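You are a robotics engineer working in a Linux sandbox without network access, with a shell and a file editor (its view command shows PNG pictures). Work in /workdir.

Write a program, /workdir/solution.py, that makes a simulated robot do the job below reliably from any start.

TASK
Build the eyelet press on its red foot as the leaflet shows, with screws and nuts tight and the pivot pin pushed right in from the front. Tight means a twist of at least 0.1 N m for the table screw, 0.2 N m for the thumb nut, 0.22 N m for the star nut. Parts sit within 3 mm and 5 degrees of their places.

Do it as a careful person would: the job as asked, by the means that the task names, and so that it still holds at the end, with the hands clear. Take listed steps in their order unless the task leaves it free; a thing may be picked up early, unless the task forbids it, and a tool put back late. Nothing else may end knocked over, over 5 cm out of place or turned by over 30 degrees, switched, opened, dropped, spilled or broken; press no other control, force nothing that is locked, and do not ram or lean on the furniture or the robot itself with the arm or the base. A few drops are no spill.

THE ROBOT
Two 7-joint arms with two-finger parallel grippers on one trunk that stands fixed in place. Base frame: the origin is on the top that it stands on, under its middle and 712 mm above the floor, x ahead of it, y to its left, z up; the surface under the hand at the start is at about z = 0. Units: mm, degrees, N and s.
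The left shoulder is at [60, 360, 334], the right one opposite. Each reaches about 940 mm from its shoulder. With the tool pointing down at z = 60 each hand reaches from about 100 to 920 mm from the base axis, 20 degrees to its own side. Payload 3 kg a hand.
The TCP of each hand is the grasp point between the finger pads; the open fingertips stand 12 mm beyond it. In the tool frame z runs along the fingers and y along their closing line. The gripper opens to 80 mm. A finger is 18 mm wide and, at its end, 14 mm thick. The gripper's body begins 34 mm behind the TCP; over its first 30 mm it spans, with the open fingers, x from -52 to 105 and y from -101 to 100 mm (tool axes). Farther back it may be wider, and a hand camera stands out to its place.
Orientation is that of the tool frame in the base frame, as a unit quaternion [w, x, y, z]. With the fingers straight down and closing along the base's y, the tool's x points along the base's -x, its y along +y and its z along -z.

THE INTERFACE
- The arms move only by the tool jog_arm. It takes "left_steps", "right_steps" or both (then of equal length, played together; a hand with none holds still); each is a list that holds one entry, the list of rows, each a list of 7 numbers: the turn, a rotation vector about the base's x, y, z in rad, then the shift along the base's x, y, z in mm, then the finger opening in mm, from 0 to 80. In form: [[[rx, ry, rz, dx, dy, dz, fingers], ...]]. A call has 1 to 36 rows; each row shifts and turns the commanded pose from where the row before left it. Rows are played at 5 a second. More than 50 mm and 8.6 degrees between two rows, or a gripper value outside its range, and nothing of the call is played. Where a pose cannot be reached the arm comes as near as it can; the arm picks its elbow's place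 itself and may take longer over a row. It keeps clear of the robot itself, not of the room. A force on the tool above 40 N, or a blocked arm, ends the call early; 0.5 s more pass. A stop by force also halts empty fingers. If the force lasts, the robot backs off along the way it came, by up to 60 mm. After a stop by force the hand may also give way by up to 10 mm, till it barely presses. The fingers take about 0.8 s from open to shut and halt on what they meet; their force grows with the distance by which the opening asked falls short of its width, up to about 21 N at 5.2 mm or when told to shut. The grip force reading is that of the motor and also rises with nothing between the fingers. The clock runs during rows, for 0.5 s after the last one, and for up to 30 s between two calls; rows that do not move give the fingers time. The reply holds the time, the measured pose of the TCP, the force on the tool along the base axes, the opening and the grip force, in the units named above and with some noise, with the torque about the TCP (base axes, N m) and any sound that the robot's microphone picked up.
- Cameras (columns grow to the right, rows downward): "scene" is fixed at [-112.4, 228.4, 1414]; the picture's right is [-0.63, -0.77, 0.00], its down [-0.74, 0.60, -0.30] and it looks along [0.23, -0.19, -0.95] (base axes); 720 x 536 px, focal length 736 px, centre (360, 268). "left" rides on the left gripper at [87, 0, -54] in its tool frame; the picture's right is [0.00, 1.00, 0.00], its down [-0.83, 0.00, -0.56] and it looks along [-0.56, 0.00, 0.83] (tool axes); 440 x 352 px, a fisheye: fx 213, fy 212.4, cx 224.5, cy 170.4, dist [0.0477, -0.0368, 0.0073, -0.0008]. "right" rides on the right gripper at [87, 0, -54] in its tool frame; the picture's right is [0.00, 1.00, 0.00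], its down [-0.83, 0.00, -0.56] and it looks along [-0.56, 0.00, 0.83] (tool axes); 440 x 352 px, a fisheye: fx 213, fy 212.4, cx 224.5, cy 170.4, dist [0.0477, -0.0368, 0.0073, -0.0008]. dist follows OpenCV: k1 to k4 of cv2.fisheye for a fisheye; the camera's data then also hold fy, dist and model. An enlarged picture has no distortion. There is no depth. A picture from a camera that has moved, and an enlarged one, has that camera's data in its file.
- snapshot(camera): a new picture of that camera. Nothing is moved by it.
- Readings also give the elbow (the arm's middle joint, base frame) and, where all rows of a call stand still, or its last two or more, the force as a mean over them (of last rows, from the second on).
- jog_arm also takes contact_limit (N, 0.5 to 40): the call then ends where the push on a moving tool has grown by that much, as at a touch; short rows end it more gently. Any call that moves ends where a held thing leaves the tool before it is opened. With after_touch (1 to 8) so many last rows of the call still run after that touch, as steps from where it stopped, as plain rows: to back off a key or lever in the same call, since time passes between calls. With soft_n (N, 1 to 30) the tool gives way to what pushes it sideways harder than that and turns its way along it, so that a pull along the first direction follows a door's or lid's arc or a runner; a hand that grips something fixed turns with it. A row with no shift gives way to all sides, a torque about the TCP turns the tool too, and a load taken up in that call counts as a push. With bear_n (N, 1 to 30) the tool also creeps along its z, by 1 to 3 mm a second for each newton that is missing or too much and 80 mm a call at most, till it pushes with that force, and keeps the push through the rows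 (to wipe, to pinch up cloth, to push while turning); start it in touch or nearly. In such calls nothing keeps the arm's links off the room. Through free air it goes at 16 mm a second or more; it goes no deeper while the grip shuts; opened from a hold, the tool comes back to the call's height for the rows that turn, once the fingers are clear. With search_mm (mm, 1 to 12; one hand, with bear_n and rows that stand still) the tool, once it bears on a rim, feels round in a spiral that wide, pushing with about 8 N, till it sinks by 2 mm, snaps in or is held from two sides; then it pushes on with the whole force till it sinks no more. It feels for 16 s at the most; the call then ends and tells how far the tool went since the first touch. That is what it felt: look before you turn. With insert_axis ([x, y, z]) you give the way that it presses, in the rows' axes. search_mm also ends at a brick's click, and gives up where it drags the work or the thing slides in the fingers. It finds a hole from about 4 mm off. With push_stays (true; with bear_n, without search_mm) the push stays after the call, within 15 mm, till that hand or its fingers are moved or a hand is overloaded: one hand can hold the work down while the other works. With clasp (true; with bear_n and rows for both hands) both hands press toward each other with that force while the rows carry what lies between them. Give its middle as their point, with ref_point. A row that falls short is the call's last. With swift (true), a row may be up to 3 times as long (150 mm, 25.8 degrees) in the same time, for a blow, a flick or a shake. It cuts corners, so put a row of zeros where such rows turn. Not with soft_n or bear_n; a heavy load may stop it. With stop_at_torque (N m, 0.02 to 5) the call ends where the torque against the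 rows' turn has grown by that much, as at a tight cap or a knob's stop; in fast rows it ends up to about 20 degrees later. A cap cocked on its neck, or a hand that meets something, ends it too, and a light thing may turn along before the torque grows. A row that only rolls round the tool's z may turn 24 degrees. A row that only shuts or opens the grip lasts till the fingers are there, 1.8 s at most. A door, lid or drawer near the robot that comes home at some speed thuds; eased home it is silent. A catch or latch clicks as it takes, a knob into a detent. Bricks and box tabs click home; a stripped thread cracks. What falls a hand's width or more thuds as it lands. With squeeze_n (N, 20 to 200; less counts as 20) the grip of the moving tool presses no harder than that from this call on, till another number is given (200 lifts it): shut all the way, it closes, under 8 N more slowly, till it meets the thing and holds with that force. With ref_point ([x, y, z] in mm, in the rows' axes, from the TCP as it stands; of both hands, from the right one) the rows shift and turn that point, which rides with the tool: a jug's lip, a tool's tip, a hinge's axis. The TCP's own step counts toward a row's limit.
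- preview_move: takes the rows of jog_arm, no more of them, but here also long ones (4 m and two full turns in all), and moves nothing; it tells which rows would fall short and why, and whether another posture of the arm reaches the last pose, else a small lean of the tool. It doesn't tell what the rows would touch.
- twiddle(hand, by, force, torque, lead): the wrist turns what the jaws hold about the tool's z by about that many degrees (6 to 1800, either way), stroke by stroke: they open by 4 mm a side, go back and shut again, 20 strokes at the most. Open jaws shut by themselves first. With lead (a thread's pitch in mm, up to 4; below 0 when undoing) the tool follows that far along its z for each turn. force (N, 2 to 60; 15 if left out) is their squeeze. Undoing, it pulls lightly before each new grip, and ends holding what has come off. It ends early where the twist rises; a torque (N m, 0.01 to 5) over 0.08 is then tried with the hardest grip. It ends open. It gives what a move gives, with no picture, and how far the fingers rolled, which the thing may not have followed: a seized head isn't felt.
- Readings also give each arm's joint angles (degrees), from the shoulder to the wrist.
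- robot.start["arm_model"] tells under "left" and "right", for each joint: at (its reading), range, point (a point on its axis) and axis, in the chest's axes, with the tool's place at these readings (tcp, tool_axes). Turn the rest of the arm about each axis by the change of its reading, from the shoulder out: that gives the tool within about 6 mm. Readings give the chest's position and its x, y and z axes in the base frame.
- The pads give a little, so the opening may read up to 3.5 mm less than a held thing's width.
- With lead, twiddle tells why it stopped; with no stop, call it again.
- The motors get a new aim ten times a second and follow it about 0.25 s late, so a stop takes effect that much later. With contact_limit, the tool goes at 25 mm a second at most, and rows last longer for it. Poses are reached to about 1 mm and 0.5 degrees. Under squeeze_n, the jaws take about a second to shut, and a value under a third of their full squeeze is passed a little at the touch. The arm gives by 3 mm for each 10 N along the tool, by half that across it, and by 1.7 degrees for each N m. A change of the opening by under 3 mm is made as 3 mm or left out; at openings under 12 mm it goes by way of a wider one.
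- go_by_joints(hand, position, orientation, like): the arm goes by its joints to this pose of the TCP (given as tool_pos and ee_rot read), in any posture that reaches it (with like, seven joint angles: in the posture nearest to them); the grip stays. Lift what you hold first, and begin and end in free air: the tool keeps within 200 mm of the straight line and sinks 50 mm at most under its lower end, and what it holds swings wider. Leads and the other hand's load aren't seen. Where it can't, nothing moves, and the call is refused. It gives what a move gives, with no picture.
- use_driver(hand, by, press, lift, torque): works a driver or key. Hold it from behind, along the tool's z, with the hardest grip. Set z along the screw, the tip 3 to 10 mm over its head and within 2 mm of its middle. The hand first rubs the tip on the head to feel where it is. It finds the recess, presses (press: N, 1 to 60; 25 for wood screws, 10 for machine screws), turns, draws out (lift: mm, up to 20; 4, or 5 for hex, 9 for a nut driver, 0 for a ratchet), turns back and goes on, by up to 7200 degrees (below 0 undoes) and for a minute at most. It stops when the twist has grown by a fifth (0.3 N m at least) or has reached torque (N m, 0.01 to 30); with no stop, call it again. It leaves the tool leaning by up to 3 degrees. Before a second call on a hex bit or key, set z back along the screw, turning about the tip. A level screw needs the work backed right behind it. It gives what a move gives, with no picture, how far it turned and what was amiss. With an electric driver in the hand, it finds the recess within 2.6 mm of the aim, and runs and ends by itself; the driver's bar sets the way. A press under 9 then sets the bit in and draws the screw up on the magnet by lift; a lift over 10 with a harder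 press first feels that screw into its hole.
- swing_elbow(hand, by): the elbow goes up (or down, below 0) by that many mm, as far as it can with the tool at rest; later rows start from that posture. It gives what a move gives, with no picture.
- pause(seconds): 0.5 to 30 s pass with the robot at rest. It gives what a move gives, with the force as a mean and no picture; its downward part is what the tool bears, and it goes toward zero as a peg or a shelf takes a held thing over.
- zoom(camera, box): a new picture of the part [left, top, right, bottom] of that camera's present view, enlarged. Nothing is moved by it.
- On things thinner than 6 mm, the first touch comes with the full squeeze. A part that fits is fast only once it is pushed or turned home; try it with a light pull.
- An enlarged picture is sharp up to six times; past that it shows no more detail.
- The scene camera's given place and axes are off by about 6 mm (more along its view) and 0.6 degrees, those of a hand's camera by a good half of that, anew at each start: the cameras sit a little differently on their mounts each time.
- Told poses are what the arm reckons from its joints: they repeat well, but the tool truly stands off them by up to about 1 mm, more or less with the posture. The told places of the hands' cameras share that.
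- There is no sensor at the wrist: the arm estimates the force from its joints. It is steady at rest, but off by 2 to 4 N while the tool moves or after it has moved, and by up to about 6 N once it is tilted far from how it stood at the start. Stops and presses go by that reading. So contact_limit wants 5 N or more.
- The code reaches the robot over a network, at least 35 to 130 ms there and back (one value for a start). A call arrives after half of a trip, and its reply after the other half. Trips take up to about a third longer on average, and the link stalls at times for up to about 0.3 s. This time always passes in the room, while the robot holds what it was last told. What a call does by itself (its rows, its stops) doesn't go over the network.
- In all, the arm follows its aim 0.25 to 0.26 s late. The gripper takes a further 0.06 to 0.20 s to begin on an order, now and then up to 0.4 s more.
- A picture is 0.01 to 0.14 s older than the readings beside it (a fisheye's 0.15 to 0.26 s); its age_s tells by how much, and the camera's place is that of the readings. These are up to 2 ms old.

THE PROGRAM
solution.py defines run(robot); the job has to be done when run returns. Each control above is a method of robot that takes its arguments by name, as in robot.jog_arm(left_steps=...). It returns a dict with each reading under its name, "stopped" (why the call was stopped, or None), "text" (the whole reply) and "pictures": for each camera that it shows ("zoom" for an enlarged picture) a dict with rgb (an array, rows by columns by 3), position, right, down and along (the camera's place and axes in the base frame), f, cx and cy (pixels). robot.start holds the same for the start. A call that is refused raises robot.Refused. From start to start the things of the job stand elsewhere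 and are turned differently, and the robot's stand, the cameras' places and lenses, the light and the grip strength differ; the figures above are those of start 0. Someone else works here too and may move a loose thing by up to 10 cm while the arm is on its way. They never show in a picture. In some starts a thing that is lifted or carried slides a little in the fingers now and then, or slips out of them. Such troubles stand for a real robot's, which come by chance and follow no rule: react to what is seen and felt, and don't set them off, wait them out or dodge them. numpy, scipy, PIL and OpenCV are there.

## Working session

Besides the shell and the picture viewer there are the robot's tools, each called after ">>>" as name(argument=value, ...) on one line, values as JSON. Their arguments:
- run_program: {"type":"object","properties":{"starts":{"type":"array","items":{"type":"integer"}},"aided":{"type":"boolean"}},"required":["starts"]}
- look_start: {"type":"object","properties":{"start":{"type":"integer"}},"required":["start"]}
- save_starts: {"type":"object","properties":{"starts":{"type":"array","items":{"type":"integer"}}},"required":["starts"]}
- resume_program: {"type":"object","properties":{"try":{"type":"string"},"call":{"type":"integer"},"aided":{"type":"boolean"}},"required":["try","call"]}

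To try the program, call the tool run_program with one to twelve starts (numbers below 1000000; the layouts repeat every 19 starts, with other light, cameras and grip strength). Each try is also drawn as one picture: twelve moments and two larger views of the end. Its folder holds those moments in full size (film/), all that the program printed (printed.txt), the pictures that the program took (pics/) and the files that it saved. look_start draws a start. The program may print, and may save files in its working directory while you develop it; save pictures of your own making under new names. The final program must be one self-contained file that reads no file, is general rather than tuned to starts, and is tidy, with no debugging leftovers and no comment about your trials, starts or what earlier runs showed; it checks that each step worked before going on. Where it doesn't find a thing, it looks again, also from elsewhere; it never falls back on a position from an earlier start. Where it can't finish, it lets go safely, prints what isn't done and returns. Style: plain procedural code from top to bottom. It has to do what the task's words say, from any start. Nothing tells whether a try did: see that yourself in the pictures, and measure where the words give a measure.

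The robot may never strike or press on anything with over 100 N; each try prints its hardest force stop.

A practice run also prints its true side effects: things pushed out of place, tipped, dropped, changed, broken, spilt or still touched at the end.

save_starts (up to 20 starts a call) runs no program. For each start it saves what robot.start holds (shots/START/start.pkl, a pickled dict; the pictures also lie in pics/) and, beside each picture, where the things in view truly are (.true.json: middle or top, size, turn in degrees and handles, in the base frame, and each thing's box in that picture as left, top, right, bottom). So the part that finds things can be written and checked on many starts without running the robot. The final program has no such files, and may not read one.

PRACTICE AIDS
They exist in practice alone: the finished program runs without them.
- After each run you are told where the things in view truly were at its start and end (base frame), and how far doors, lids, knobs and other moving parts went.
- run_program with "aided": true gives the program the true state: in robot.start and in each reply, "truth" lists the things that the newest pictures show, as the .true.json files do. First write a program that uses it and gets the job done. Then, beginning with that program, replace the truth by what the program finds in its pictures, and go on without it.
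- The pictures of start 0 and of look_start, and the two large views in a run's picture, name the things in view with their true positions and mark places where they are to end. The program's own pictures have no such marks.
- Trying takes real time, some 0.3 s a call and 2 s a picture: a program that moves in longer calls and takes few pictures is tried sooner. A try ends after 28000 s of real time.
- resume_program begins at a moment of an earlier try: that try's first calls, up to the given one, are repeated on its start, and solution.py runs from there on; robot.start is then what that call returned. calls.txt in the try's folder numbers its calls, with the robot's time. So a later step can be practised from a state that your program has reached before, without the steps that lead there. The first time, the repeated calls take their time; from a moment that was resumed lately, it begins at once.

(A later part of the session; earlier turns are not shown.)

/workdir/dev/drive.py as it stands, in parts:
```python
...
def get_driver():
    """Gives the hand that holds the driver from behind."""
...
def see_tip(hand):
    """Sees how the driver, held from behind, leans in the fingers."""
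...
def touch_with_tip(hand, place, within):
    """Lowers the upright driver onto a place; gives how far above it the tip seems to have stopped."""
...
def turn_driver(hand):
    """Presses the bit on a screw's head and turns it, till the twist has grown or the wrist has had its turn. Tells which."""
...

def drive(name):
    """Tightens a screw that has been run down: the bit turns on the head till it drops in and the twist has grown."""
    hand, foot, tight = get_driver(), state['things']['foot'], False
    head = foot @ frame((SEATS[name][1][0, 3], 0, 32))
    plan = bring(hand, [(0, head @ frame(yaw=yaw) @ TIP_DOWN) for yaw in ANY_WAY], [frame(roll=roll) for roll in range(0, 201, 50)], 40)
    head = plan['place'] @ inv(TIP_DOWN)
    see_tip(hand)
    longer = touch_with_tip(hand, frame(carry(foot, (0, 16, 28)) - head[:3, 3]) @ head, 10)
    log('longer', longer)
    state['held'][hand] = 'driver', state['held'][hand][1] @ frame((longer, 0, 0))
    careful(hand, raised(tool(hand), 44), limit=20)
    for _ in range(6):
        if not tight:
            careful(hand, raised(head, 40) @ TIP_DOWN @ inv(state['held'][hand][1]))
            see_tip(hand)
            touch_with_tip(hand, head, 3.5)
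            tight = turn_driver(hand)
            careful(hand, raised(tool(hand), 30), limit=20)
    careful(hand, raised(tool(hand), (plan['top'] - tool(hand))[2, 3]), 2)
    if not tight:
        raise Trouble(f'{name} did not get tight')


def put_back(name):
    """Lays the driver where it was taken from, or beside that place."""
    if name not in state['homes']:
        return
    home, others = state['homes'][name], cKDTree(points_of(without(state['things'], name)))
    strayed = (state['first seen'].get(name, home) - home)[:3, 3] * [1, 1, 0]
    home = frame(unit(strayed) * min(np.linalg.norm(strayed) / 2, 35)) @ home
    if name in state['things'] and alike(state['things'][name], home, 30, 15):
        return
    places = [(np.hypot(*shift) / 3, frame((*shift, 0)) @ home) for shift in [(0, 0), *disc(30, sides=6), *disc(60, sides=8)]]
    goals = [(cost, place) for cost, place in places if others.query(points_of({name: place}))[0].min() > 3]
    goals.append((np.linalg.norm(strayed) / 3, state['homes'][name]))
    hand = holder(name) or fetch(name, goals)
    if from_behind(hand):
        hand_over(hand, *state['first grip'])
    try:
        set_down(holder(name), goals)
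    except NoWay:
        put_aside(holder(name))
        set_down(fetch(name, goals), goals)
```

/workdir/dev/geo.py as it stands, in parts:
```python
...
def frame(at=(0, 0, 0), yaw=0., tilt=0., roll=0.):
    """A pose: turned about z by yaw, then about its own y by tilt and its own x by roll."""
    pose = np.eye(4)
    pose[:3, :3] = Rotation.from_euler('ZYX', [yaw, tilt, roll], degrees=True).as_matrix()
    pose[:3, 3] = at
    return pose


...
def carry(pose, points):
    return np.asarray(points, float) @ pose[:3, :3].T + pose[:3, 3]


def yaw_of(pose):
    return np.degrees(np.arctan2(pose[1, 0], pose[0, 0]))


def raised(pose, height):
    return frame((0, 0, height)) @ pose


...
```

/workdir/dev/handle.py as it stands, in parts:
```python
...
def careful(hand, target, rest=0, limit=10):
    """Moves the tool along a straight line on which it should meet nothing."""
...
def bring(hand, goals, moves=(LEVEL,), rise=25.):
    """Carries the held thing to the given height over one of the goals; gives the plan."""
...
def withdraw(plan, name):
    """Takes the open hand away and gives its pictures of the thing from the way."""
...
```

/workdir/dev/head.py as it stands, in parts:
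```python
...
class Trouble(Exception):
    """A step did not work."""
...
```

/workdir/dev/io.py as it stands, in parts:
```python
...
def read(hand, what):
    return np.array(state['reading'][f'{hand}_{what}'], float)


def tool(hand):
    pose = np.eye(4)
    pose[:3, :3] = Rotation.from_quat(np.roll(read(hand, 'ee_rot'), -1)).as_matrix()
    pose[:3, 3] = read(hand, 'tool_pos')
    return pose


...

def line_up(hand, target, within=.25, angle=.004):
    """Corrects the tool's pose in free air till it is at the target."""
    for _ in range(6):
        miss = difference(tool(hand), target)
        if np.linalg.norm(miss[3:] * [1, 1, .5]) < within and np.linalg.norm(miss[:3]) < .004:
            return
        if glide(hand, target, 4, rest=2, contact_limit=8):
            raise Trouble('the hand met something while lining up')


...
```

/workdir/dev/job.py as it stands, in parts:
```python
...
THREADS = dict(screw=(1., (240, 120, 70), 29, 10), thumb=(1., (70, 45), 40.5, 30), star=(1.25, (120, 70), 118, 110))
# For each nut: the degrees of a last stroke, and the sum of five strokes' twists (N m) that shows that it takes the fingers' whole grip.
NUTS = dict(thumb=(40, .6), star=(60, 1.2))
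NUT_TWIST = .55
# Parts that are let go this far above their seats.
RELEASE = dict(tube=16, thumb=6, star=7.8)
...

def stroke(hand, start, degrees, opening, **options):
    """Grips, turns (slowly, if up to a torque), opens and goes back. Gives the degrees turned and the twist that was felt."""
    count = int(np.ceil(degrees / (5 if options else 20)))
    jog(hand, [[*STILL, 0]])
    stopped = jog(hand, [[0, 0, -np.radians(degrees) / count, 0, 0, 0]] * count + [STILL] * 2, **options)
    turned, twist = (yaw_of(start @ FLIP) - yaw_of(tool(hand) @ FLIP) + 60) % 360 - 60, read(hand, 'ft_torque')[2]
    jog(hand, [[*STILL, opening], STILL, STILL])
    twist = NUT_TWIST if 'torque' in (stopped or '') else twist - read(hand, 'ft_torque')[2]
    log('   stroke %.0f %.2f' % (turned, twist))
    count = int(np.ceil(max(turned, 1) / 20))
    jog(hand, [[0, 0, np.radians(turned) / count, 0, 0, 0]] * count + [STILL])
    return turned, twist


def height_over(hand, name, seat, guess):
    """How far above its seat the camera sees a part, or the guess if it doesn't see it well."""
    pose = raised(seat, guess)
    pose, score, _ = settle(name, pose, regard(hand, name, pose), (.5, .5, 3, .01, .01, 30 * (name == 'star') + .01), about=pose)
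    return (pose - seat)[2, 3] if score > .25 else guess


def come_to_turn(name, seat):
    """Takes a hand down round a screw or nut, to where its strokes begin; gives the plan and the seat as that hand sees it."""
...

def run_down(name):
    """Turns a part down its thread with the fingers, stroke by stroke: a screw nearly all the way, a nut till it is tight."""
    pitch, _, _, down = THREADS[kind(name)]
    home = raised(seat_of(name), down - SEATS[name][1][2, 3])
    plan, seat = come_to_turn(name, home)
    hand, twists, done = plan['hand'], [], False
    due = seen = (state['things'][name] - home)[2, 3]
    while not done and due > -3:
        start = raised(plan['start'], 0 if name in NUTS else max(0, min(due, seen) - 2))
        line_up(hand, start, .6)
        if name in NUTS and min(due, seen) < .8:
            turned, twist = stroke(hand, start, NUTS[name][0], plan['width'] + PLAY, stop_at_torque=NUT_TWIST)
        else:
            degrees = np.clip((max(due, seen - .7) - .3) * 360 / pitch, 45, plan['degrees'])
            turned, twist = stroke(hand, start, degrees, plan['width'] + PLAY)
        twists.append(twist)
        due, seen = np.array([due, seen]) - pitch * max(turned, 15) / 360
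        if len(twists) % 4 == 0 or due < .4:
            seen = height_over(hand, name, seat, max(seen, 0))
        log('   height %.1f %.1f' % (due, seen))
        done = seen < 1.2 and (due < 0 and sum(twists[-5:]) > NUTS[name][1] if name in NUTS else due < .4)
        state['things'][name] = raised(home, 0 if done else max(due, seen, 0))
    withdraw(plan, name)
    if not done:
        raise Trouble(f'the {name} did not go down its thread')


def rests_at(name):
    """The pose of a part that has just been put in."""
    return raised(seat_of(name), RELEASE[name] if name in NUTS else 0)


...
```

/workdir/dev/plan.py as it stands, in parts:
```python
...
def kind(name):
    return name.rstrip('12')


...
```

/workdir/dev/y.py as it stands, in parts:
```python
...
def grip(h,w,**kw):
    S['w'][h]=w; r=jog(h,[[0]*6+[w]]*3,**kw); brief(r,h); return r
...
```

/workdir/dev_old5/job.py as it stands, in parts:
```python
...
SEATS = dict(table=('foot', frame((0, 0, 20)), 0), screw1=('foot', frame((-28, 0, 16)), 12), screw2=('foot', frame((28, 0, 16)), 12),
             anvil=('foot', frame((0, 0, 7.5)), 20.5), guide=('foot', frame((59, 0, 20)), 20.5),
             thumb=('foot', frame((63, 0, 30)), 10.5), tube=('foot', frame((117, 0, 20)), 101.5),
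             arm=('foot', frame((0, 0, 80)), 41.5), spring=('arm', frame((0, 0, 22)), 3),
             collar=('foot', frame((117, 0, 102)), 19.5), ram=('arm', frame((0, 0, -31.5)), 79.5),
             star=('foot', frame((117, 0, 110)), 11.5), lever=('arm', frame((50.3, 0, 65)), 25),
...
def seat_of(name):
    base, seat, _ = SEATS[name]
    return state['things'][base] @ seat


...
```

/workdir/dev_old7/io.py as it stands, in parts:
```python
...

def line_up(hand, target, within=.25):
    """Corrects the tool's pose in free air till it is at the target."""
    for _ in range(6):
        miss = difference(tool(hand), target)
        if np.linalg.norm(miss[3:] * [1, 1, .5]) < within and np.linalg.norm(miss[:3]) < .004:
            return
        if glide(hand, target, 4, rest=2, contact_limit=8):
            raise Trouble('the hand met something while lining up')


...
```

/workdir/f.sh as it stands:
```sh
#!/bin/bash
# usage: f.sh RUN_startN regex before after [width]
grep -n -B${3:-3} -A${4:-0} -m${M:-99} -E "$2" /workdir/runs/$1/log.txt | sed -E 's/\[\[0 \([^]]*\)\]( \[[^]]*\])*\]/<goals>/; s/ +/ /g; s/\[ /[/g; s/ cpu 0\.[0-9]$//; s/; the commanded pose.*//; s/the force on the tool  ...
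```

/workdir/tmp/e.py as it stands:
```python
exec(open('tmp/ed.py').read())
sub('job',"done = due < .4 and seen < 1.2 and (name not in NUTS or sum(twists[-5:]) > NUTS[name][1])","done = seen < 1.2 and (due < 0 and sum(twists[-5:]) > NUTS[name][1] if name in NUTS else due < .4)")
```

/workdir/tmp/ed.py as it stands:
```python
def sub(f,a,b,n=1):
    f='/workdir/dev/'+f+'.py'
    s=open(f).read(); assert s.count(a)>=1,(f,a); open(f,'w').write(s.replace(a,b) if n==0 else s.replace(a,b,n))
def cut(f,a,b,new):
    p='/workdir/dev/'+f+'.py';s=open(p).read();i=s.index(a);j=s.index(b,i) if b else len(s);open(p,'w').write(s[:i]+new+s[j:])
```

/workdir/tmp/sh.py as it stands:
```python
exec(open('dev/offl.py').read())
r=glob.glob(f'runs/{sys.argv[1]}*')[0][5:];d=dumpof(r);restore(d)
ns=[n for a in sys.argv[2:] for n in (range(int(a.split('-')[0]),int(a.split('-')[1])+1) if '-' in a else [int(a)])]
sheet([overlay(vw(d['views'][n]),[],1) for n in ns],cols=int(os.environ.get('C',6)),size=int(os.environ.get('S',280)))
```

```bash
cd /workdir && for s in 96 97 98 99 100 101 102 103 104 105 106 107; do echo == $s; sed -n '/MARK mount screw2/,/MARK put_back/p' runs/042_start$s/log.txt | grep -B1 -E "MARK run_down" | grep -v "MARK\|--" | cut -c1-60 | tr '\n' ' '; echo;  sed -n '/MARK passed driver/,/MARK put_back/p' runs/042_start$s/log.txt | grep -E "turns|TROUBLE|MARK drive" | sed -E 's/ +/ /g; s/0\./\./g' | cut -c1-170; done; M=1 ./f.sh 042_start96 "TROUBLE" 14 0 330
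```

```text
== 96
[394 663s]    height 0.3 0.6 [561 952s]    height 0.3 0.1 
[665 1129s] turns [ . . .02 -.03 -. .05 -.01 .02 -.03 .02 -.04 -.04 -.08 .02 .03 .03 .12 .14 .17 .43 .23 .47] 33.2
[668 1136s] TROUBLE drive screw1 the left hand was stopped: stopped in row 15 (left hand): the arm was blocked (forearm on something outside); the commanded pose is now t
[724 1216s] turns [ . . .03 -.06 -.08 . .46 .37 .34 .55 .72] 32.9
[727 1224s] MARK drive screw1
[796 1322s] turns [ . . -.12 -.08 -.04 -.07 -.03 -.07 -.05 -.02 -.04 -.07 -.11 -.1 -.04 .03 -.01 .08 .14 .27 .4 .42] 32.9
[799 1331s] TROUBLE drive screw2 the left hand was stopped: stopped in row 15 (left hand): the arm was blocked (forearm on something outside); the commanded pose is now t
[847 1400s] turns [ . . -.09 -.14 -.05 -.05 .54 .64] 32.9
[850 1408s] MARK drive screw2
== 97
[398 692s]    height 0.3 0.1 [479 884s]    height 0.3 0.4 
[582 1062s] turns [ . . -.11 .14 -.26 -.07 -.21 -.15 -.08 .06 -.08 -.01 .05 .11 .09 .27 .27 .6 .63] 32.6
[585 1070s] MARK drive screw1
[647 1157s] turns [ . . -. -.03 -.08 -.11 -.03 -.09 -.02 -.12 .01 .18 -. -.04 -.06 .07 .34 .28 .66] 32.3
[650 1165s] MARK drive screw2
== 98

== 99
[412 678s]    height 0.3 -0.0 [503 881s]    height 0.3 0.3 
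[613 1063s] turns [ . . -.16 -.03 -.22 -.09 -.01 .1 .04 -.05 .01 -.2 -.05 .12 .14 .12 .14 .48 .73] 32.8
[616 1071s] MARK drive screw1
[682 1165s] turns [ . . .01 -.03 -.03 .02 .06 .09 -.06 .24 .1 .22 .05 .18 .03 -.03 .09 -.03 .07 .26 .22 .45] 32.8
[685 1173s] TROUBLE drive screw2 the left hand was stopped: stopped in row 15 (left hand): the arm was blocked; the commanded pose is now the measured one
[739 1248s] turns [. . .04 .09 .09 .09 .32 .54 .64] 32.8
[742 1256s] MARK drive screw2
== 100
[402 684s]    height 0.3 0.4 [502 895s]    height 0.3 0.1 
[612 1080s] turns [ . . .04 .06 .04 .02 .14 -.05 .04 .01 -. -.06 .07 .01 .15 .1 .04 .08 .34 .36 .48 .71] 32.4
[615 1088s] MARK drive screw1
[683 1185s] turns [ . . -.1 -.05 -.02 -.11 -.12 -.03 -.09 -.11 -.14 -.11 -.18 -.04 -.03 .15 .26 .18 .44 .69] 32.3
[686 1193s] MARK drive screw2
== 101
[388 698s]    height 0.3 0.5 [487 910s]    height 0.3 0.2 
[598 1104s] turns [ . . -.02 -.15 -.2 -.09 -.12 -.12 -.17 -.21 -.2 .02 -.21 -.21 -.17 -.14 -.15 -.24 -.12 -.18 -.23 -.17] 31.8
[602 1113s] TROUBLE drive screw1 the right hand fell short
[660 1200s] turns [. . .2 .26 .34 .4 .54] 31.6
[663 1209s] MARK drive screw1
[723 1292s] turns [. . .11 .12 .11 .11 .09 .02 .16 .11 .16 .17 .14 .18 .18 .19 .4 .59] 31.4
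[726 1300s] MARK drive screw2
== 102

== 103
[862 1347s]    height 0.3 0.0 [956 1554s]    height 0.3 0.7 
[1071 1739s] turns [ . . .15 .03 -.01 .01 .06 .12 .03 .01 .11 .11 -.14 .09 .03 -.05 .11 .2 .06 .04 .27 .34] 31.2
[1075 1747s] TROUBLE drive screw1 the right hand fell short
[1139 1836s] turns [ . . .04 .35 .18 .03 .15 .17 -.11 .26 .33 .27 .58 .72] 31.2
[1142 1844s] MARK drive screw1
[1211 1934s] turns [ . . -.12 .1 -.07 -.06 -.11 -.08 .03 -.21 -.09 -.05 -.06 -.12 -.05 -.16 -.08 -.21 -.17 .01 .11 .12] 31.2
[1215 1944s] TROUBLE drive screw2 the right hand fell short
[1274 2026s] turns [ . . .02 .04 -.19 .04 -.17 .08 .1 .46 .27 .37 .63] 31.2
[1277 2033s] MARK drive screw2
== 104

== 105
[414 655s]    height 0.3 0.2 [519 879s]    height 0.3 0.3 
[619 1052s] turns [ . . -.08 -.1 -.08 -.08 -.09 -.04 -.07 -.11 -.12 -.02 -.09 -.12 -.02 -.1 .01 -.02 .26 .17 .15 .66] 32.6
[623 1064s] TROUBLE drive screw1 the right hand fell short
[686 1155s] turns [ . . -.02 -.11 -.07 -.04 -.16 -.07 .29 .29 .55 .45] 33.3
[689 1162s] MARK drive screw1
[750 1246s] turns [ . . .03 .01 .05 .02 .01 .02 -.07 .01 .14 .06 .03 .08 . .1 .18 -.04 .15 -.05 .02 .14] 33.3
[754 1258s] TROUBLE drive screw2 the right hand fell short
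[813 1344s] turns [. . .08 .11 .01 .1 .08 .06 .06 .31 .41 .55] 33.3
[816 1351s] MARK drive screw2
== 106

== 107
[399 638s]    height 0.3 0.6 [548 896s]    height 0.3 0.5 
[657 1080s] turns [ . . -.12 -.05 -.05 .04 -.05 -.05 -.05 -.05 .04 -.08 .01 -.11 .04 -.05 -.06 .08 -.04 -.01 .01 .07] 32.0
[661 1090s] TROUBLE drive screw1 the right hand fell short
[679 1116s] TROUBLE drive screw1 the tip of the driver is not to be seen
[901 1414s] turns [ . . -.13 -.09 -.14 -.12 -.14 -.02 -.15 -.11 -.13 -.21 -.12 -.15 -.19 -.14 -.11 -.19 -.12 -.12 -.05 -.04] 31.7
[905 1422s] TROUBLE drive screw1 the right hand fell short
[965 1512s] turns [. . .05 .04 .22 .32 .35 .49 .66] 31.5
[968 1520s] MARK drive screw1
[1031 1607s] turns [ . . .01 -.02 .06 .06 -.15 .04 -.16 -.02 -.1 -.02 .01 .05 -.07 .04 .07 -.14 .09 -.08 .21 .19] 31.5
[1048 1628s] TROUBLE drive screw2 the right hand fell short
[1112 1717s] turns [ . . .01 .01 . -.06 -.01 -.02 .07 .1 .14 .33 .62] 31.5
[1115 1725s] MARK drive screw2
190-[599 1034s] hand_over right (-80.0 0 0.0 | 0 90.0 0) 33 -> None
191-[599 1034s] MARK passed driver
192-[602 1039s] fit driver [139] hold d [-0.78 0.18 1.73] [-0.1 -0.56 0 ] score 0.65 sight 0.83
193-[602 1039s] fit driver [139] hold d [0.08 0.16 0 ] [-0.1 0.05 0 ] score 0.48 sight 0.82
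194-[602 1039s] SLID driver (0 0 1.7 | 0 -0.6 -0.1)
195-[603 1043s] bring left <24> [(0.0 0 0.0 | 0 0.0 0) (0.0 0 0.0 | 0 0.0 50.0) (0.0 0 0.0 | 0 0.0 100.0) (0.0 0 0.0 | 0 0.0 150.0) (0.0 0 0.0 | 0 0.0 -160.0)] 40 -> <left tilt -90 cost 1 0 wait -45 at (334.1 93.1 213.5 | -30.1 0.4 -0.1) top [334. 93. 313.]>
196-[613 1052s] TIP 144 [0.08 0.72 183.22]
197-[615 1052s] fit foot [145, 146] d [0.27 -0.49 0 ] [0 0 0.1] score 0.61 sight 0.81
198-[624 1068s] > jog_arm stopped in row 8 (left hand): contact
199-[624 1068s] longer 0.07849814057743743
200-[636 1083s] TIP 151 [1.43 0.72 183.29]
201-[638 1083s] fit foot [152, 153] d [0.22 -0.31 0 ] [0 0 0.14] score 0.61 sight 0.81
202-[665 1129s] turns [0. 0 0.02 -0.03 0 0.05 -0.01 0.02 -0.03 0.02 -0.04 -0.04 -0.08 0.02 0.03 0.03 0.12 0.14 0.17 0.43 0.23 0.47] 33.2
203-[668 1136s] > jog_arm left hand out of reach, approached as far as the arm can: row 15 (row 15: joint 2, 7 at its end (1 is at the shoulder); short by 2.0 mm and 7.0 degrees) / the left forearm leant on something, up to 138 N / hardest press of base, trunk or arm so far: 43 N / stopped in row 15 (left hand): the arm was bloc
204:[668 1136s] TROUBLE drive screw1 the left hand was stopped: stopped in row 15 (left hand): the arm was blocked (forearm on something outside)
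```

```bash
cd /workdir && cp -r dev dev_old8 && cat tmp/ed.py && python - <<'P'
exec(open('tmp/ed.py').read())
sub('grasp',"star=[(0, 6, (0,), 33, 0)","star=[(0, 6, (0,), 36, 0)")
sub('grasp',"((0, 0, 4), LEFT, 33)","((0, 0, 4), LEFT, 36)")
cut('drive','def drive(name):','def put_back(name):','''def drive_once(name):
    """Sets the bit on a screw and gives it the wrist's whole turn at the most. Tells if the screw got tight."""
    hand, foot = get_driver(), state['things']['foot']
    head = foot @ frame((SEATS[name][1][0, 3], 0, 32))
    plan = bring(hand, [(0, head @ frame(yaw=yaw) @ TIP_DOWN) for yaw in ANY_WAY], [frame(roll=roll) for roll in range(0, 201, 50)], 40)
    head = plan['place'] @ inv(TIP_DOWN)
    see_tip(hand)
    longer = touch_with_tip(hand, frame(carry(foot, (0, 16, 28)) - head[:3, 3]) @ head, 10)
    log('longer', longer)
    state['held'][hand] = 'driver', state['held'][hand][1] @ frame((longer, 0, 0))
    careful(hand, raised(tool(hand), 44), limit=20)
    careful(hand, raised(head, 40) @ TIP_DOWN @ inv(state['held'][hand][1]))
    see_tip(hand)
    touch_with_tip(hand, head, 3.5)
    tight = turn_driver(hand)
    careful(hand, raised(tool(hand), (plan['top'] - tool(hand))[2, 3]), 2, 20)
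    return tight


def drive(name):
    """Tightens a screw that has been run down: the bit turns on the head till it drops in and the twist has grown."""
    if not any(drive_once(name) for _ in range(3)):
        raise Trouble(f'{name} did not get tight')


''')
sub('job','''# For each nut: the degrees of a last stroke, and the sum of five strokes' twists (N m) that shows that it takes the fingers' whole grip.
NUTS = dict(thumb=(40, .6), star=(60, 1.2))
NUT_TWIST = .55
''','''NUTS = ('thumb', 'star')
# A stroke on a nut ends at this twist (N m). Weaker fingers slip on it before; then the twists of their strokes have to add up.
NUT_TWIST, TWISTS_IN_ALL = .55, 1.2
''')
cut('job','def stroke(hand','def height_over','''def stroke(hand, start, degrees, opening, **options):
    """Grips, turns (slowly, if up to a torque), opens and goes back. Gives the degrees turned and the twist that was felt."""
    count = int(np.ceil(degrees / (3.5 if options else 20)))
    line_up(hand, start, .7, .01)
    jog(hand, [[*STILL, 0]])
    stopped = jog(hand, [[0, 0, -np.radians(degrees) / count, 0, 0, 0]] * count, **options)
    turned, twist = (yaw_of(start @ FLIP) - yaw_of(tool(hand) @ FLIP) + 60) % 360 - 60, read(hand, 'ft_torque')[2]
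    jog(hand, [[*STILL, opening], STILL, STILL])
    twist = NUT_TWIST if 'torque' in (stopped or '') else twist - read(hand, 'ft_torque')[2]
    log('   stroke %.0f %.2f' % (turned, twist))
    count = int(np.ceil(max(turned, 1) / 20))
    jog(hand, [[0, 0, np.radians(turned) / count, 0, 0, 0]] * count + [STILL])
    return turned, twist


''')
cut('job','def run_down(name):','def rests_at','''def run_down(name):
    """Turns a part down its thread with the fingers, stroke by stroke: a screw till it is down, a nut till it is tight."""
    pitch, _, _, down = THREADS[kind(name)]
    home = raised(seat_of(name), down - SEATS[name][1][2, 3])
    plan, seat = come_to_turn(name, home)
    hand, opening, count, twists, done = plan['hand'], plan['width'] + PLAY, 0, 0, False
    due = seen = (state['things'][name] - home)[2, 3]
    while not done and due > -4:
        count += 1
        start = raised(plan['start'], 0 if name in NUTS else max(0, min(due, seen) - 2))
        if name in NUTS and min(due, seen + .5) < .7:
            # The strokes differ in length, so that they don't all end between two ribs.
            turned, twist = stroke(hand, start, min(plan['degrees'], 65) - 5 * (count % 6), opening, stop_at_torque=NUT_TWIST)
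            twists += twist
        else:
            turned, _ = stroke(hand, start, np.clip(max(due, seen - .7) * 360 / pitch, 45, plan['degrees']), opening)
        due, seen = np.array([due, seen]) - pitch * max(turned, 15) / 360
        if count % 4 == 0 or due < .1:
            seen = height_over(hand, name, seat, max(seen, 0))
        log('   height %.1f %.1f' % (due, seen))
        done = due < .1 and seen < 1.2 and (twists > TWISTS_IN_ALL or name not in NUTS)
        state['things'][name] = raised(home, 0 if done else max(due, seen, 0))
    withdraw(plan, name)
    if not done:
        raise Trouble(f'the {name} did not go down its thread')


''')
sub('io','def line_up(hand, target, within=.25):','def line_up(hand, target, within=.25, angle=.004):')
sub('io','np.linalg.norm(miss[:3]) < .004','np.linalg.norm(miss[:3]) < angle')
P
grep -n "NUTS" dev/job.py; for s in 96 99 105; do awk '/MARK mount star/{f=1} /MARK run_down star/{f=0} f' runs/042_start$s/log.txt | grep -E "stroke|height" | sed -E 's/^\[[0-9]+ [0-9]+s\] +//; s/stroke //; s/height/h/' | tail -20 | tr '\n' ';' ; echo; done; sed -n '/MARK put_back/,$p' runs/042_start107/log.txt | sed -E 's/\[\[0 \([^]]*\)\]( \[[^]]*\])*\]/<goals>/; s/ +/ /g; s/<function [^>]*>//g' | cut -c1-260 | head -90
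```

```text
def sub(f,a,b,n=1):
    f='/workdir/dev/'+f+'.py'
    s=open(f).read(); assert s.count(a)>=1,(f,a); open(f,'w').write(s.replace(a,b) if n==0 else s.replace(a,b,n))
def cut(f,a,b,new):
    p='/workdir/dev/'+f+'.py';s=open(p).read();i=s.index(a);j=s.index(b,i) if b else len(s);open(p,'w').write(s[:i]+new+s[j:])
3:NUTS = ('thumb', 'star')
110:    if advance(hand, -UP, 18 if name in NUTS else 22, 6, 1):
126:        start = raised(plan['start'], 0 if name in NUTS else max(0, min(due, seen) - 2))
127:        if name in NUTS and min(due, seen + .5) < .7:
137:        done = due < .1 and seen < 1.2 and (twists > TWISTS_IN_ALL or name not in NUTS)
146:    return raised(seat_of(name), RELEASE[name] if name in NUTS else 0)
174:    suits = upright if name in NUTS else firm
120 -0.04;h 2.8 3.0;120 -0.03;h 2.4 2.6;120 0.09;h 2.0 2.2;120 -0.02;h 1.5 1.8;120 0.01;h 1.1 1.3;120 0.12;h 0.7 0.8;60 0.00;h 0.5 0.6;60 0.06;h 0.3 0.6;59 0.19;h 0.1 0.3;9 0.55;h 0.0 0.2;
120 -0.01;h 2.4 2.1;120 -0.02;h 2.0 1.7;120 0.02;h 1.5 1.3;120 0.14;h 1.1 1.0;120 0.12;h 0.7 0.6;60 0.14;h 0.5 0.4;60 -0.03;h 0.3 0.0;60 0.09;h 0.1 0.1;4 0.55;h 0.0 0.0;5 0.55;h -0.0 0.1;
120 -0.01;h 2.0 2.0;120 0.00;h 1.5 1.6;120 0.03;h 1.1 0.8;60 0.04;h 0.9 0.6;60 0.06;h 0.7 0.3;60 0.02;h 0.5 0.1;60 0.11;h 0.3 0.0;59 0.13;h 0.1 0.8;8 0.55;h 0.0 -0.1;9 0.55;h -0.0 -0.2;
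[1142 1786s] MARK put_back driver
[1142 1786s] plan_move anvil <dict> <24> [(0.0 0.0 0.0 | 0.0 0.0 0.0)] 26.50  36 -> <right tilt 30 cost 2 10 wait -45 at (301.1 -507.1 36.9 | -45.0 30.0 -0.0) top [ 301. -507. 182.]> cpu 36.2
[1149 1828s] fit anvil [320] d [ 0.77 -1.03 -0. ] [ 0. -0. 0.02] score 0.77 sight 1.00
[1151 1834s] fit anvil [321] d [1.63 0.25 0. ] [-0. 0. 0.] score 0.03 sight 1.00
[1151 1834s] take anvil <right tilt 30 cost 2 10 wait -45 at (301.1 -507.1 36.9 | -45.0 30.0 -0.0) top [ 301. -507. 182.]> RAISED Trouble('the anvil is not where it was')
[1151 1834s] TROUBLE mount anvil the anvil is not where it was
[1151 1834s] MARK trouble
[1238 1892s] fit tray [371, 329, 355, 388] d [-0.05 -0.15 0. ] [0. 0. 0.13] score 0.55 sight 3.89
[1238 1892s] fit driver [324, 341, 352, 368, 385] d [-0.78 -0.36 0. ] [-0. -0. -0.06] score 0.50 sight 5.00
[1238 1892s] fit guide [385, 332, 345, 358, 374] d [0.08 0.2 0. ] [-0. 0. -0.1] score 0.60 sight 3.08
[1238 1892s] fit thumb [323, 355, 367, 384] d [ 0.06 -0.03 0. ] [ 0. 0. -0.] score 0.66 sight 4.00
[1238 1892s] fit tube [325, 369, 341, 353] d [ 0.14 0.01 -0. ] [ 0. -0. 0.28] score 0.72 sight 3.18
[1238 1892s] fit arm [389, 331, 344, 357, 373] d [0.03 0.08 0. ] [-0. 0. 0.04] score 0.46 sight 4.73
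[1238 1892s] fit spring [374, 345, 332, 358] d [ 0. 0.29 -0. ] [ 0. 0. -0.] score 0.46 sight 3.00
[1238 1892s] fit collar [385, 325, 341, 353, 369] d [-0.19 0.1 0. ] [ 0. -0. -0.] score 0.52 sight 5.00
[1238 1892s] fit star [323, 355, 367, 384] d [ 0.37 -0.21 0. ] [0. 0. 0.09] score 0.60 sight 4.00
[1238 1892s] fit lever [328, 360, 375, 391] d [0.19 0.07 0. ] [ 0. -0. -0.06] score 0.57 sight 3.93
[1238 1892s] MARK search anvil
[1238 1892s] found anvil (209.2 -243.0 -1.4 | -0.0 -0.0 0.0) 0.33 0.29 0.20 0.17 0.16 0.15 0.14 0.14 0.13 0.07
[1240 1906s] REFUSED go_by_joints it found no way there; nothing moved
[1241 1908s] REFUSED go_by_joints it found no way there; nothing moved
[1242 1909s] REFUSED go_by_joints it found no way there; nothing moved
[1246 1917s] > jog_arm right hand out of reach, approached as far as the arm can: row 5 (row 5: the arm would meet the robot's body; short by 5.0 mm and 1.0 degrees)
[1256 1929s] found anvil (207.6 -249.2 1.4 | 0.0 -0.0 0.0) 0.23
[1256 1929s] EXAMINE anvil [ 209.18 -242.97 15.65] views 396 398 0.17 (207.2 -242.8 0.0 | 0.0 -0.0 0.0) 0.17 (207.9 -249.6 0.0 | 0.0 0.0 0.0)
[1268 1949s] found anvil (401.2 -346.0 19.3 | 177.9 90.0 -2.0) 0.16 0.14 0.13 0.13 0.12 0.07
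[1268 1949s] found anvil (350.9 -314.8 27.3 | -179.2 90.0 -179.8) 0.16 0.14 0.14 0.12 0.11 0.11
[1268 1949s] found anvil (411.1 -356.7 20.9 | -1.4 90.0 -178.7) 0.17 0.16 0.15 0.15 0.12 0.10
[1268 1949s] EXAMINE anvil [ 349.46 -321.16 15.84] views 399 401 0.14 (350.9 -314.8 27.5 | -179.4 90.0 179.9) 0.13 (401.1 -346.1 18.0 | -180.0 90.0 0.5)
[1283 1976s] EXAMINE anvil [ 301.9 -508.08 17. ] views 402 404 0.00 (301.6 -508.3 0.0 | -0.0 0.0 -0.0) 0.00 (301.6 -508.4 0.0 | -0.0 -0.0 -0.0)
[1294 1995s] EXAMINE anvil [334.06 -35.38 24.5 ] views 405 407 0.00 (334.5 -35.5 28.5 | -89.7 0.0 0.0) 0.00 (334.6 -36.8 21.5 | -89.7 0.0 0.0)
[1295 1999s] > go_by_joints heard: thud
[1307 2018s] found anvil (378.8 -423.7 7.1 | -0.0 0.0 0.0) 0.12 0.11 0.10 0.10 0.08 0.07
[1307 2018s] found anvil (389.5 -429.2 -0.1 | -0.0 0.0 -0.0) 0.15 0.10 0.09 0.08 0.06 0.06
[1307 2018s] found anvil (386.3 -432.9 37.9 | 97.3 90.0 0.0) 0.18 0.16 0.12 0.10 0.10 0.07
[1307 2018s] EXAMINE anvil [ 351.03 -433.96 9.8 ] views 408 410 0.18 (386.1 -433.0 37.7 | 96.6 90.0 0.0) 0.14 (360.1 -426.4 37.7 | -174.9 90.0 -175.7)
[1319 2047s] found anvil (318.5 -414.6 19.1 | -179.8 90.0 0.0) 0.18 0.16 0.13 0.10 0.09 0.09
[1319 2047s] found anvil (305.0 -418.1 9.8 | -179.8 90.0 0.0) 0.18 0.11 0.11 0.10 0.09 0.08
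[1319 2047s] found anvil (311.3 -407.3 25.9 | 178.7 76.0 0.0) 0.18 0.16 0.15 0.13 0.10 0.10
[1319 2047s] EXAMINE anvil [ 318.08 -433.67 8.7 ] views 411 413 0.17 (310.4 -408.7 25.3 | 178.4 76.0 0.0) 0.14 (298.7 -429.8 51.7 | -39.9 28.0 180.0)
[1319 2047s] RESULT anvil False
[1319 2047s] refresh -> None cpu 29.8
[1319 2047s] TROUBLE mount anvil the anvil is not to be found
[1319 2047s] MARK trouble
[1409 2111s] fit tray [465, 421, 437, 450, 480] d [-0.03 -0.14 0. ] [ 0. -0. 0.03] score 0.66 sight 4.36
[1409 2111s] fit driver [477, 416, 433, 447, 462] d [-0.71 -0.58 -0. ] [-0. -0. -0.06] score 0.55 sight 5.00
[1409 2111s] fit guide [477, 424, 439, 453, 467] d [-0.08 0.11 0. ] [-0. -0. -0.04] score 0.61 sight 3.94
[1409 2111s] fit thumb [415, 433, 446, 461, 476] d [-0.2 0.09 -0. ] [-0. -0. 0.] score 0.61 sight 5.00
[1409 2111s] fit tube [477, 417, 434, 448, 463] d [-0.06 -0.03 -0. ] [0. 0. 0.08] score 0.70 sight 3.36
[1409 2111s] fit arm [481, 423, 467, 438, 452] d [-0.09 0.04 0. ] [ 0. -0. -0.02] score 0.51 sight 4.98
[1409 2111s] fit spring [453, 467, 424, 439] d [0.42 0.19 0. ] [0. 0. 0.] score 0.49 sight 2.16
[1409 2111s] fit collar [477, 417, 463, 434, 448] d [0.04 0.01 0. ] [-0. -0. -0.] score 0.54 sight 5.00
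[1409 2111s] fit star [433, 415, 446, 461, 476] d [-0.12 -0.05 0. ] [0. 0. 0.1] score 0.64 sight 5.00
[1409 2111s] fit lever [420, 454, 468, 483] d [0.62 0.14 0. ] [ 0. -0. 0.14] score 0.56 sight 3.96
[1409 2111s] MARK search anvil
[1409 2111s] found anvil (337.9 -326.2 31.7 | -149.8 28.0 180.0) 0.32 0.32 0.23 0.18 0.18 0.18 0.16 0.16 0.10 0.08
[1420 2136s] found anvil (343.6 -332.0 38.4 | -120.6 28.0 -180.0) 0.13 0.11 0.11 0.11 0.09 0.08
[1420 2136s] found anvil (398.8 -357.8 47.6 | 10.3 28.0 180.0) 0.14 0.13 0.11 0.11 0.10 0.09
[1420 2136s] found anvil (400.0 -356.7 45.1 | 19.4 28.0 -180.0) 0.15 0.15 0.14 0.14 0.11 0.09
[1420 2136s] EXAMINE anvil [ 346.32 -320.21 17.23] views 488 490 0.11 (400.7 -346.0 18.3 | 165.9 88.2 -14.2) 0.11 (338.7 -326.3 31.7 | -149.7 28.0 180.0)
[1435 2167s] found anvil (213.5 -243.5 0.4 | 0.0 -0.0 -0.0) 0.10
[1435 2167s] EXAMINE anvil [ 201.2 -240.6 16.06] views 491 493 0.09 (213.2 -243.6 0.0 | 0.0 -0.0 -0.0) 0.06 (201.2 -241.3 0.0 | -0.0 -0.0 0.0)
[1451 2193s] EXAMINE anvil [ 301.9 -508.08 17. ] views 494 496 0.00 (301.8 -508.6 0.0 | -0.0 0.0 -0.0) 0.00 (301.8 -508.6 0.0 | -0.0 0.0 -0.0)
[1462 2211s] EXAMINE anvil [334.06 -35.38 24.5 ] views 497 499 0.00 (334.9 -36.0 28.5 | -89.7 0.0 0.0) 0.00 (333.9 -35.6 21.5 | -89.7 0.0 0.0)
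[1474 2235s] found anvil (278.0 -401.7 10.4 | -80.4 76.0 0.0) 0.18 0.14 0.12 0.09 0.08 0.08
[1474 2235s] found anvil (266.8 -417.3 10.2 | 8.1 90.0 0.0) 0.23 0.17 0.14 0.12 0.09 0.09
[1474 2235s] found anvil (305.1 -426.7 23.9 | -179.5 76.0 -0.0) 0.21 0.15 0.12 0.10 0.10 0.09
[1474 2235s] EXAMINE anvil [ 276.3 -431.93 16.44] views 500 502 0.16 (278.5 -402.4 12.8 | -80.9 76.0 0.0) 0.14 (305.1 -424.4 25.2 | -178.3 76.0 -0.0)
[1488 2272s] found anvil (318.6 -414.6 18.9 | -179.0 90.0 0.3) 0.20 0.14 0.12 0.10 0.09 0.08
[1488 2272s] found anvil (278.4 -466.6 4.3 | 80.9 76.0 0.0) 0.12 0.09 0.09 0.06 0.05 0.05
[1488 2272s] found anvil (310.4 -408.9 25.3 | 178.3 76.0 0.0) 0.18 0.16 0.15 0.12 0.11 0.09
[1488 2272s] EXAMINE anvil [ 318.44 -436.82 10.13] views 503 505 0.20 (310.6 -410.7 25.3 | 178.1 76.0 0.0) 0.13 (311.0 -424.8 25.3 | -169.1 76.0 -0.0)
[1488 2272s] RESULT anvil False
[1488 2272s] refresh -> None cpu 29.8
[1488 2272s] TROUBLE mount anvil the anvil is not to be found
[1488 2272s] MARK trouble
[1574 2338s] fit tray [513, 529, 541, 555, 569] d [-0.79 -0.27 -0. ] [ 0. -0. 0.14] score 0.56 sight 4.35
[1574 2338s] fit driver [566, 508, 525, 538, 552] d [-0.56 -0.68 -0. ] [ 0. 0. -0.4] score 0.53 sight 4.00
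[1574 2338s] fit guide [557, 566, 516, 531, 544] d [ 0.06 -0.03 -0. ] [ 0. -0. -0.13] score 0.58 sight 3.24
[1574 2338s] fit thumb [507, 525, 537, 551, 565] d [-0.03 0.1 -0. ] [-0. 0. -0.] score 0.62 sight 5.00
[1574 2338s] fit tube [566, 509, 526, 539, 553] d [ 0.26 0.31 -0. ] [ 0. 0. -0.01] score 0.61 sight 3.18
[1574 2338s] fit arm [515, 557, 530, 543] d [ 0.23 -0.14 0. ] [ 0. -0. 0.01] score 0.52 sight 3.99
[1574 2338s] fit spring [566, 544, 557, 516, 531] d [-0.41 0.27 0. ] [ 0. -0. 0.01] score 0.47 sight 3.38
[1574 2338s] fit collar [509, 553, 566, 526, 539] d [ 0.28 -0.19 0. ] [ 0. 0. -0.] score 0.57 sight 4.00
[1574 2338s] fit star [507, 525, 537, 565, 551] d [-0.14 0.05 0. ] [0. 0. 0.09] score 0.67 sight 5.00
[1574 2338s] fit lever [512, 545, 558, 571] d [0.01 0.05 0. ] [-0. -0. -0.04] score 0.51 sight 3.70
[1574 2338s] MARK search anvil
[1574 2338s] found anvil (346.3 -328.9 32.0 | -39.7 28.0 180.0) 0.30 0.27 0.25 0.23 0.21 0.16 0.15 0.14 0.12 0.12
[1587 2375s] found anvil (337.5 -320.2 15.5 | -1.4 90.0 -1.7) 0.16 0.11 0.11 0.09 0.09 0.09
[1587 2375s] found anvil (401.5 -345.6 19.0 | 179.3 90.0 -1.1) 0.19 0.14 0.12 0.12 0.12 0.10
```

```bash
cd /workdir && sed -n '/MARK put_back/,$p' runs/042_start107/log.txt | grep -v " fit \| found " | sed -E 's/\[\[0 \([^]]*\)\]( \[[^]]*\])*\]/<goals>/; s/ +/ /g; s/<function [^>]*>//g' | cut -c1-230 | sed -n '32,75p'; C=4 S=400 python tmp/sh.py 042_start107 320 321 396 397 398 402 405 407
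```

```text
[1599 2398s] EXAMINE anvil [ 301.9 -508.08 17. ] views 578 580 0.00 (301.7 -508.3 0.0 | -0.0 0.0 -0.0) 0.00 (301.7 -508.3 0.0 | -0.0 0.0 -0.0)
[1610 2417s] EXAMINE anvil [334.06 -35.38 24.5 ] views 581 583 0.00 (334.0 -35.9 28.5 | -89.7 0.0 0.0) 0.00 (333.0 -35.6 14.5 | -89.7 0.0 0.0)
[1623 2442s] EXAMINE anvil [ 275.29 -440.58 11.54] views 584 586 0.14 (316.8 -444.0 39.2 | -30.3 28.0 -180.0) 0.11 (274.2 -418.2 8.0 | -0.1 -0.0 0.0)
[1633 2469s] > jog_arm right hand out of reach, approached as far as the arm can: row 6 (row 6: the arm would meet the robot's body; short by 5.0 mm and 1.0 degrees)
[1633 2469s] refresh RAISED Blocked('the right arm was stopped on its way')
[1633 2469s] TROUBLE mount anvil the right arm was stopped on its way
[1633 2469s] MARK trouble
[1721 2530s] MARK search anvil
[1733 2563s] EXAMINE anvil [ 338.09 -320.38 18.06] views 661 663 0.11 (338.9 -345.7 23.0 | 87.9 90.0 -1.4) 0.11 (345.6 -313.3 32.5 | 50.2 28.0 180.0)
[1746 2591s] EXAMINE anvil [ 361.26 -434.53 7.71] views 664 666 0.15 (384.7 -413.0 36.3 | 96.5 88.7 -174.5) 0.13 (384.8 -413.1 37.7 | 90.5 90.0 179.4)
[1758 2624s] EXAMINE anvil [ 301.9 -508.08 17. ] views 667 669 0.00 (301.6 -508.3 0.0 | -0.0 -0.0 -0.0) 0.00 (301.7 -508.3 0.0 | -0.0 0.0 -0.0)
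[1769 2644s] EXAMINE anvil [334.06 -35.38 24.5 ] views 670 672 0.00 (334.3 -35.8 28.5 | -89.7 0.0 0.0) 0.00 (334.3 -35.1 21.5 | -89.7 0.0 0.0)
[1784 2672s] EXAMINE anvil [ 208.2 -243.25 14.91] views 673 675 0.13 (213.9 -253.9 0.0 | -0.2 0.0 -0.0) 0.09 (208.8 -243.5 0.0 | -0.0 0.0 -0.0)
[1797 2699s] EXAMINE anvil [ 327.13 -430.68 9.92] views 676 678 0.19 (314.2 -410.8 30.1 | -175.6 86.0 6.0) 0.16 (311.7 -421.9 25.2 | -172.1 76.0 0.0)
[1797 2699s] RESULT anvil False
[1797 2699s] refresh -> None cpu 32.4
[1797 2699s] TROUBLE mount anvil the anvil is not to be found
[1797 2699s] MARK trouble
[1887 2775s] MARK search anvil
[1899 2811s] EXAMINE anvil [ 291.15 -413.48 9.01] views 753 755 0.23 (307.8 -407.2 24.5 | 177.7 71.8 -5.9) 0.20 (308.5 -422.2 25.2 | 177.5 76.0 0.0)
[1912 2841s] EXAMINE anvil [ 347.89 -434.76 10.23] views 756 758 0.09 (299.6 -439.3 39.2 | 179.3 28.0 -180.0) 0.09 (343.3 -426.2 39.2 | -39.8 28.0 180.0)
[1924 2866s] EXAMINE anvil [ 301.9 -508.08 17. ] views 759 761 0.00 (301.7 -508.1 0.0 | -0.0 0.0 -0.0) 0.00 (301.7 -508.1 0.0 | -0.0 0.0 -0.0)
[1935 2886s] EXAMINE anvil [334.06 -35.38 24.5 ] views 762 764 0.00 (335.3 -35.8 28.5 | -89.7 0.0 0.0) 0.00 (334.8 -34.9 21.5 | -89.7 0.0 0.0)
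[1947 2911s] EXAMINE anvil [ 335.7 -319.59 17.44] views 765 767 0.12 (350.8 -323.5 23.0 | 0.9 90.0 0.0) 0.11 (347.8 -348.8 12.8 | 90.7 76.0 -0.0)
[1963 2945s] EXAMINE anvil [ 201.76 -240.39 17.27] views 768 770 0.19 (202.9 -242.6 0.3 | 0.1 0.0 0.0) 0.17 (207.5 -249.7 0.0 | -0.1 0.0 0.0)
[1963 2945s] RESULT anvil False
[1963 2945s] refresh -> None cpu 30.1
[1963 2945s] TROUBLE mount anvil the anvil is not to be found
[1963 2945s] MARK trouble
[2048 3156s] MARK search anvil
[2061 3193s] EXAMINE anvil [ 336.76 -320.41 17.07] views 840 842 0.14 (350.6 -312.7 23.0 | 3.9 90.0 2.8) 0.11 (333.3 -311.7 31.5 | 109.8 28.0 -180.0)
[2080 3231s] > jog_arm right hand out of reach, approached as far as the arm can: row 4 (row 4: the arm would meet the robot's body; short by 4.0 mm and 1.0 degrees)
[2082 3232s] EXAMINE anvil [ 199.63 -242.31 15.38] views 843 845 0.12 (208.5 -254.7 0.0 | -0.0 0.0 0.0) 0.09 (213.4 -243.8 0.0 | 0.1 -0.0 0.0)
[2098 3259s] EXAMINE anvil [ 301.9 -508.08 17. ] views 846 848 0.00 (301.0 -508.3 0.0 | -0.0 -0.0 -0.0) 0.00 (302.0 -508.1 0.0 | -0.0 0.0 -0.0)
[2109 3278s] EXAMINE anvil [334.06 -35.38 24.5 ] views 849 851 0.00 (334.7 -35.8 28.5 | -89.7 0.0 0.0) 0.00 (334.1 -35.2 21.5 | -89.7 0.0 0.0)
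[2122 3304s] EXAMINE anvil [ 275.35 -443.13 9.4 ] views 852 854 0.18 (290.6 -407.5 20.5 | -0.0 -0.0 -0.0) 0.18 (289.4 -431.6 51.7 | -70.0 28.0 180.0)
[2135 3330s] EXAMINE anvil [ 345.81 -436.89 10.21] views 855 857 0.12 (310.0 -418.4 39.2 | -109.4 28.0 180.0) 0.12 (301.5 -448.4 12.8 | 90.2 76.0 -0.0)
[2149 3363s] EXAMINE anvil [ 315.05 -437.19 9.92] views 858 860 0.15 (282.3 -429.0 25.3 | 84.6 76.0 -0.0) 0.14 (297.5 -430.5 51.7 | -49.5 28.0 180.0)
[2149 3363s] RESULT anvil False
[2149 3363s] refresh -> None cpu 58.8
[2149 3363s] TROUBLE mount anvil the anvil is not to be found
[2149 3363s] MARK trouble
[2237 3433s] MARK search anvil
[2248 3463s] EXAMINE anvil [ 349.45 -321.08 15.83] views 935 937 0.15 (350.6 -314.7 27.5 | -179.6 90.0 179.8) 0.12 (341.7 -313.6 31.2 | 120.8 28.0 180.0)
```

View /workdir/tmp/a.png

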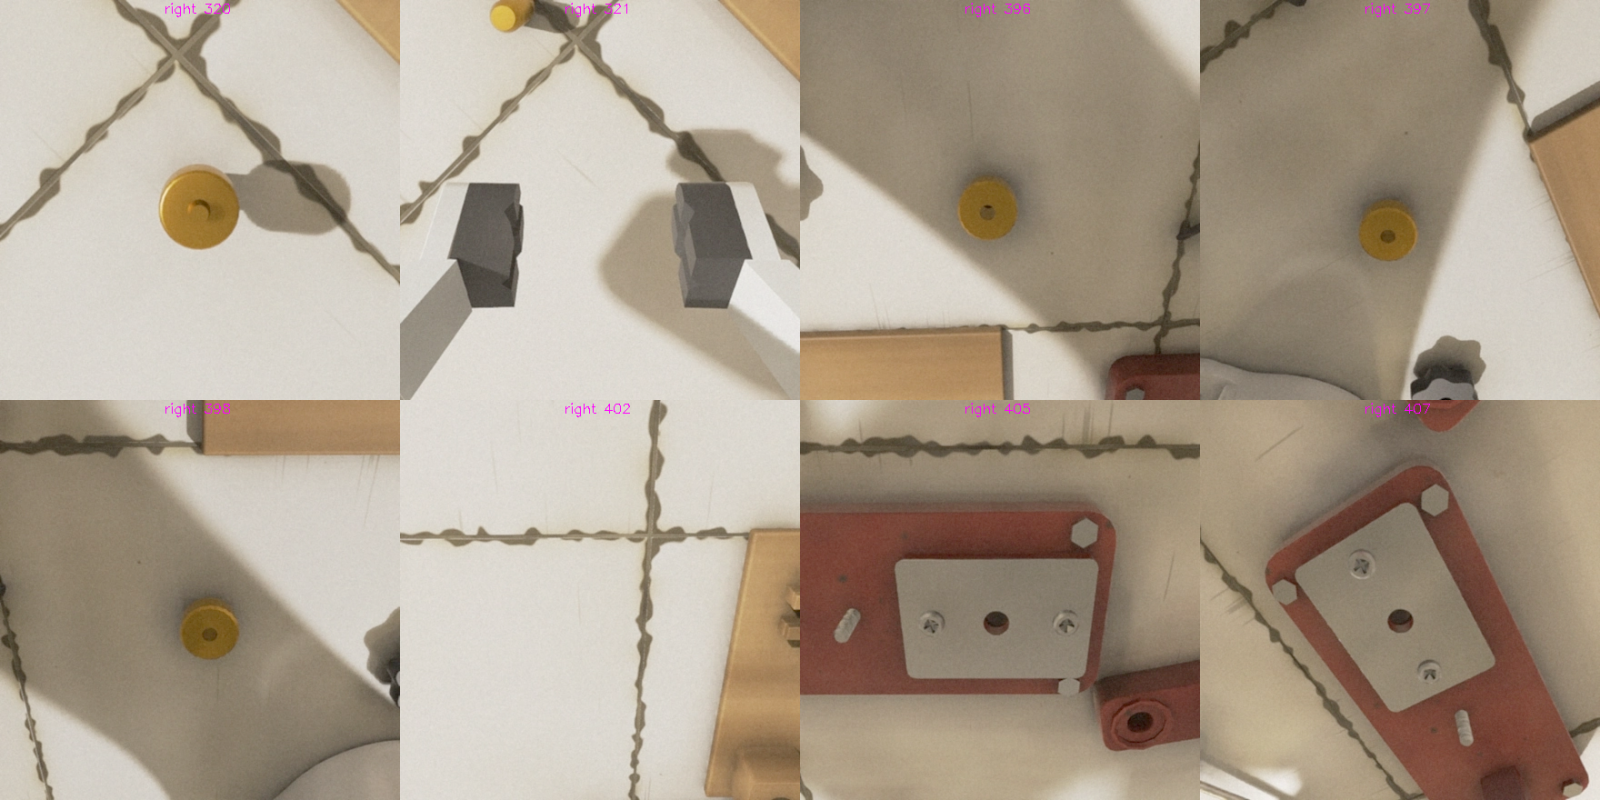

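```bash
cd /workdir && cat tmp/mosaic.py; CAM=scene python tmp/mosaic.py 042_start107 322-340; cp tmp/a.png tmp/b.png; CAM=right python tmp/mosaic.py 042_start107 384-395; python -c "
import cv2,numpy as np
a,b=cv2.imread('tmp/b.png'),cv2.imread('tmp/a.png');print(a.shape);cv2.imwrite('tmp/a.png',np.vstack([a,b]))"
```

```text
exec(open('dev/offl.py').read())
d=dumpof(sys.argv[1]);restore(d);outs=[]
for rng in sys.argv[2:]:
  a,b=map(int,rng.split('-'))
  for cam in os.environ.get('CAM','scene left right').split():
    out=np.zeros((900,1600,3),np.uint8);best=np.full((900,1600),1e9)
    for n in range(a,b+1):
        v=d['views'][n]
        if v['camera']!=cam: continue
        to=inv(eye_of(v));K=np.array([[v['f'],0,v['centre'][0]],[0,v['f'],v['centre'][1]],[0,0,1]])
        H=K@(to@np.array([[0,-1,0,0],[-1,0,0,0],[750,700,10,1]],float).T)[:3]
        im=cv2.imdecode(v['jpg'],1)[:,:,::-1].copy()
        w=cv2.warpPerspective(im,H,(1600,900),flags=cv2.WARP_INVERSE_MAP|1);m=cv2.warpPerspective(np.ones(im.shape[:2],np.uint8),H,(1600,900),flags=cv2.WARP_INVERSE_MAP)
        e=eye_of(v)[:3,3];X,Y=np.meshgrid(750-np.arange(900),700-np.arange(1600),indexing='ij')
        q=np.sqrt((X-e[0])**2+(Y-e[1])**2+e[2]**2)+3e4/v['f'];ok=(m>0)&(q<best)&((to[2,0]*X+to[2,1]*Y+to[2,3])>0);out[ok]=w[ok];best[ok]=q[ok]
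    outs.append(cv2.resize(out,None,fx=.75,fy=.75,interpolation=cv2.INTER_AREA))
cv2.imwrite('tmp/a.png',np.vstack(outs))
(675, 1200, 3)
```

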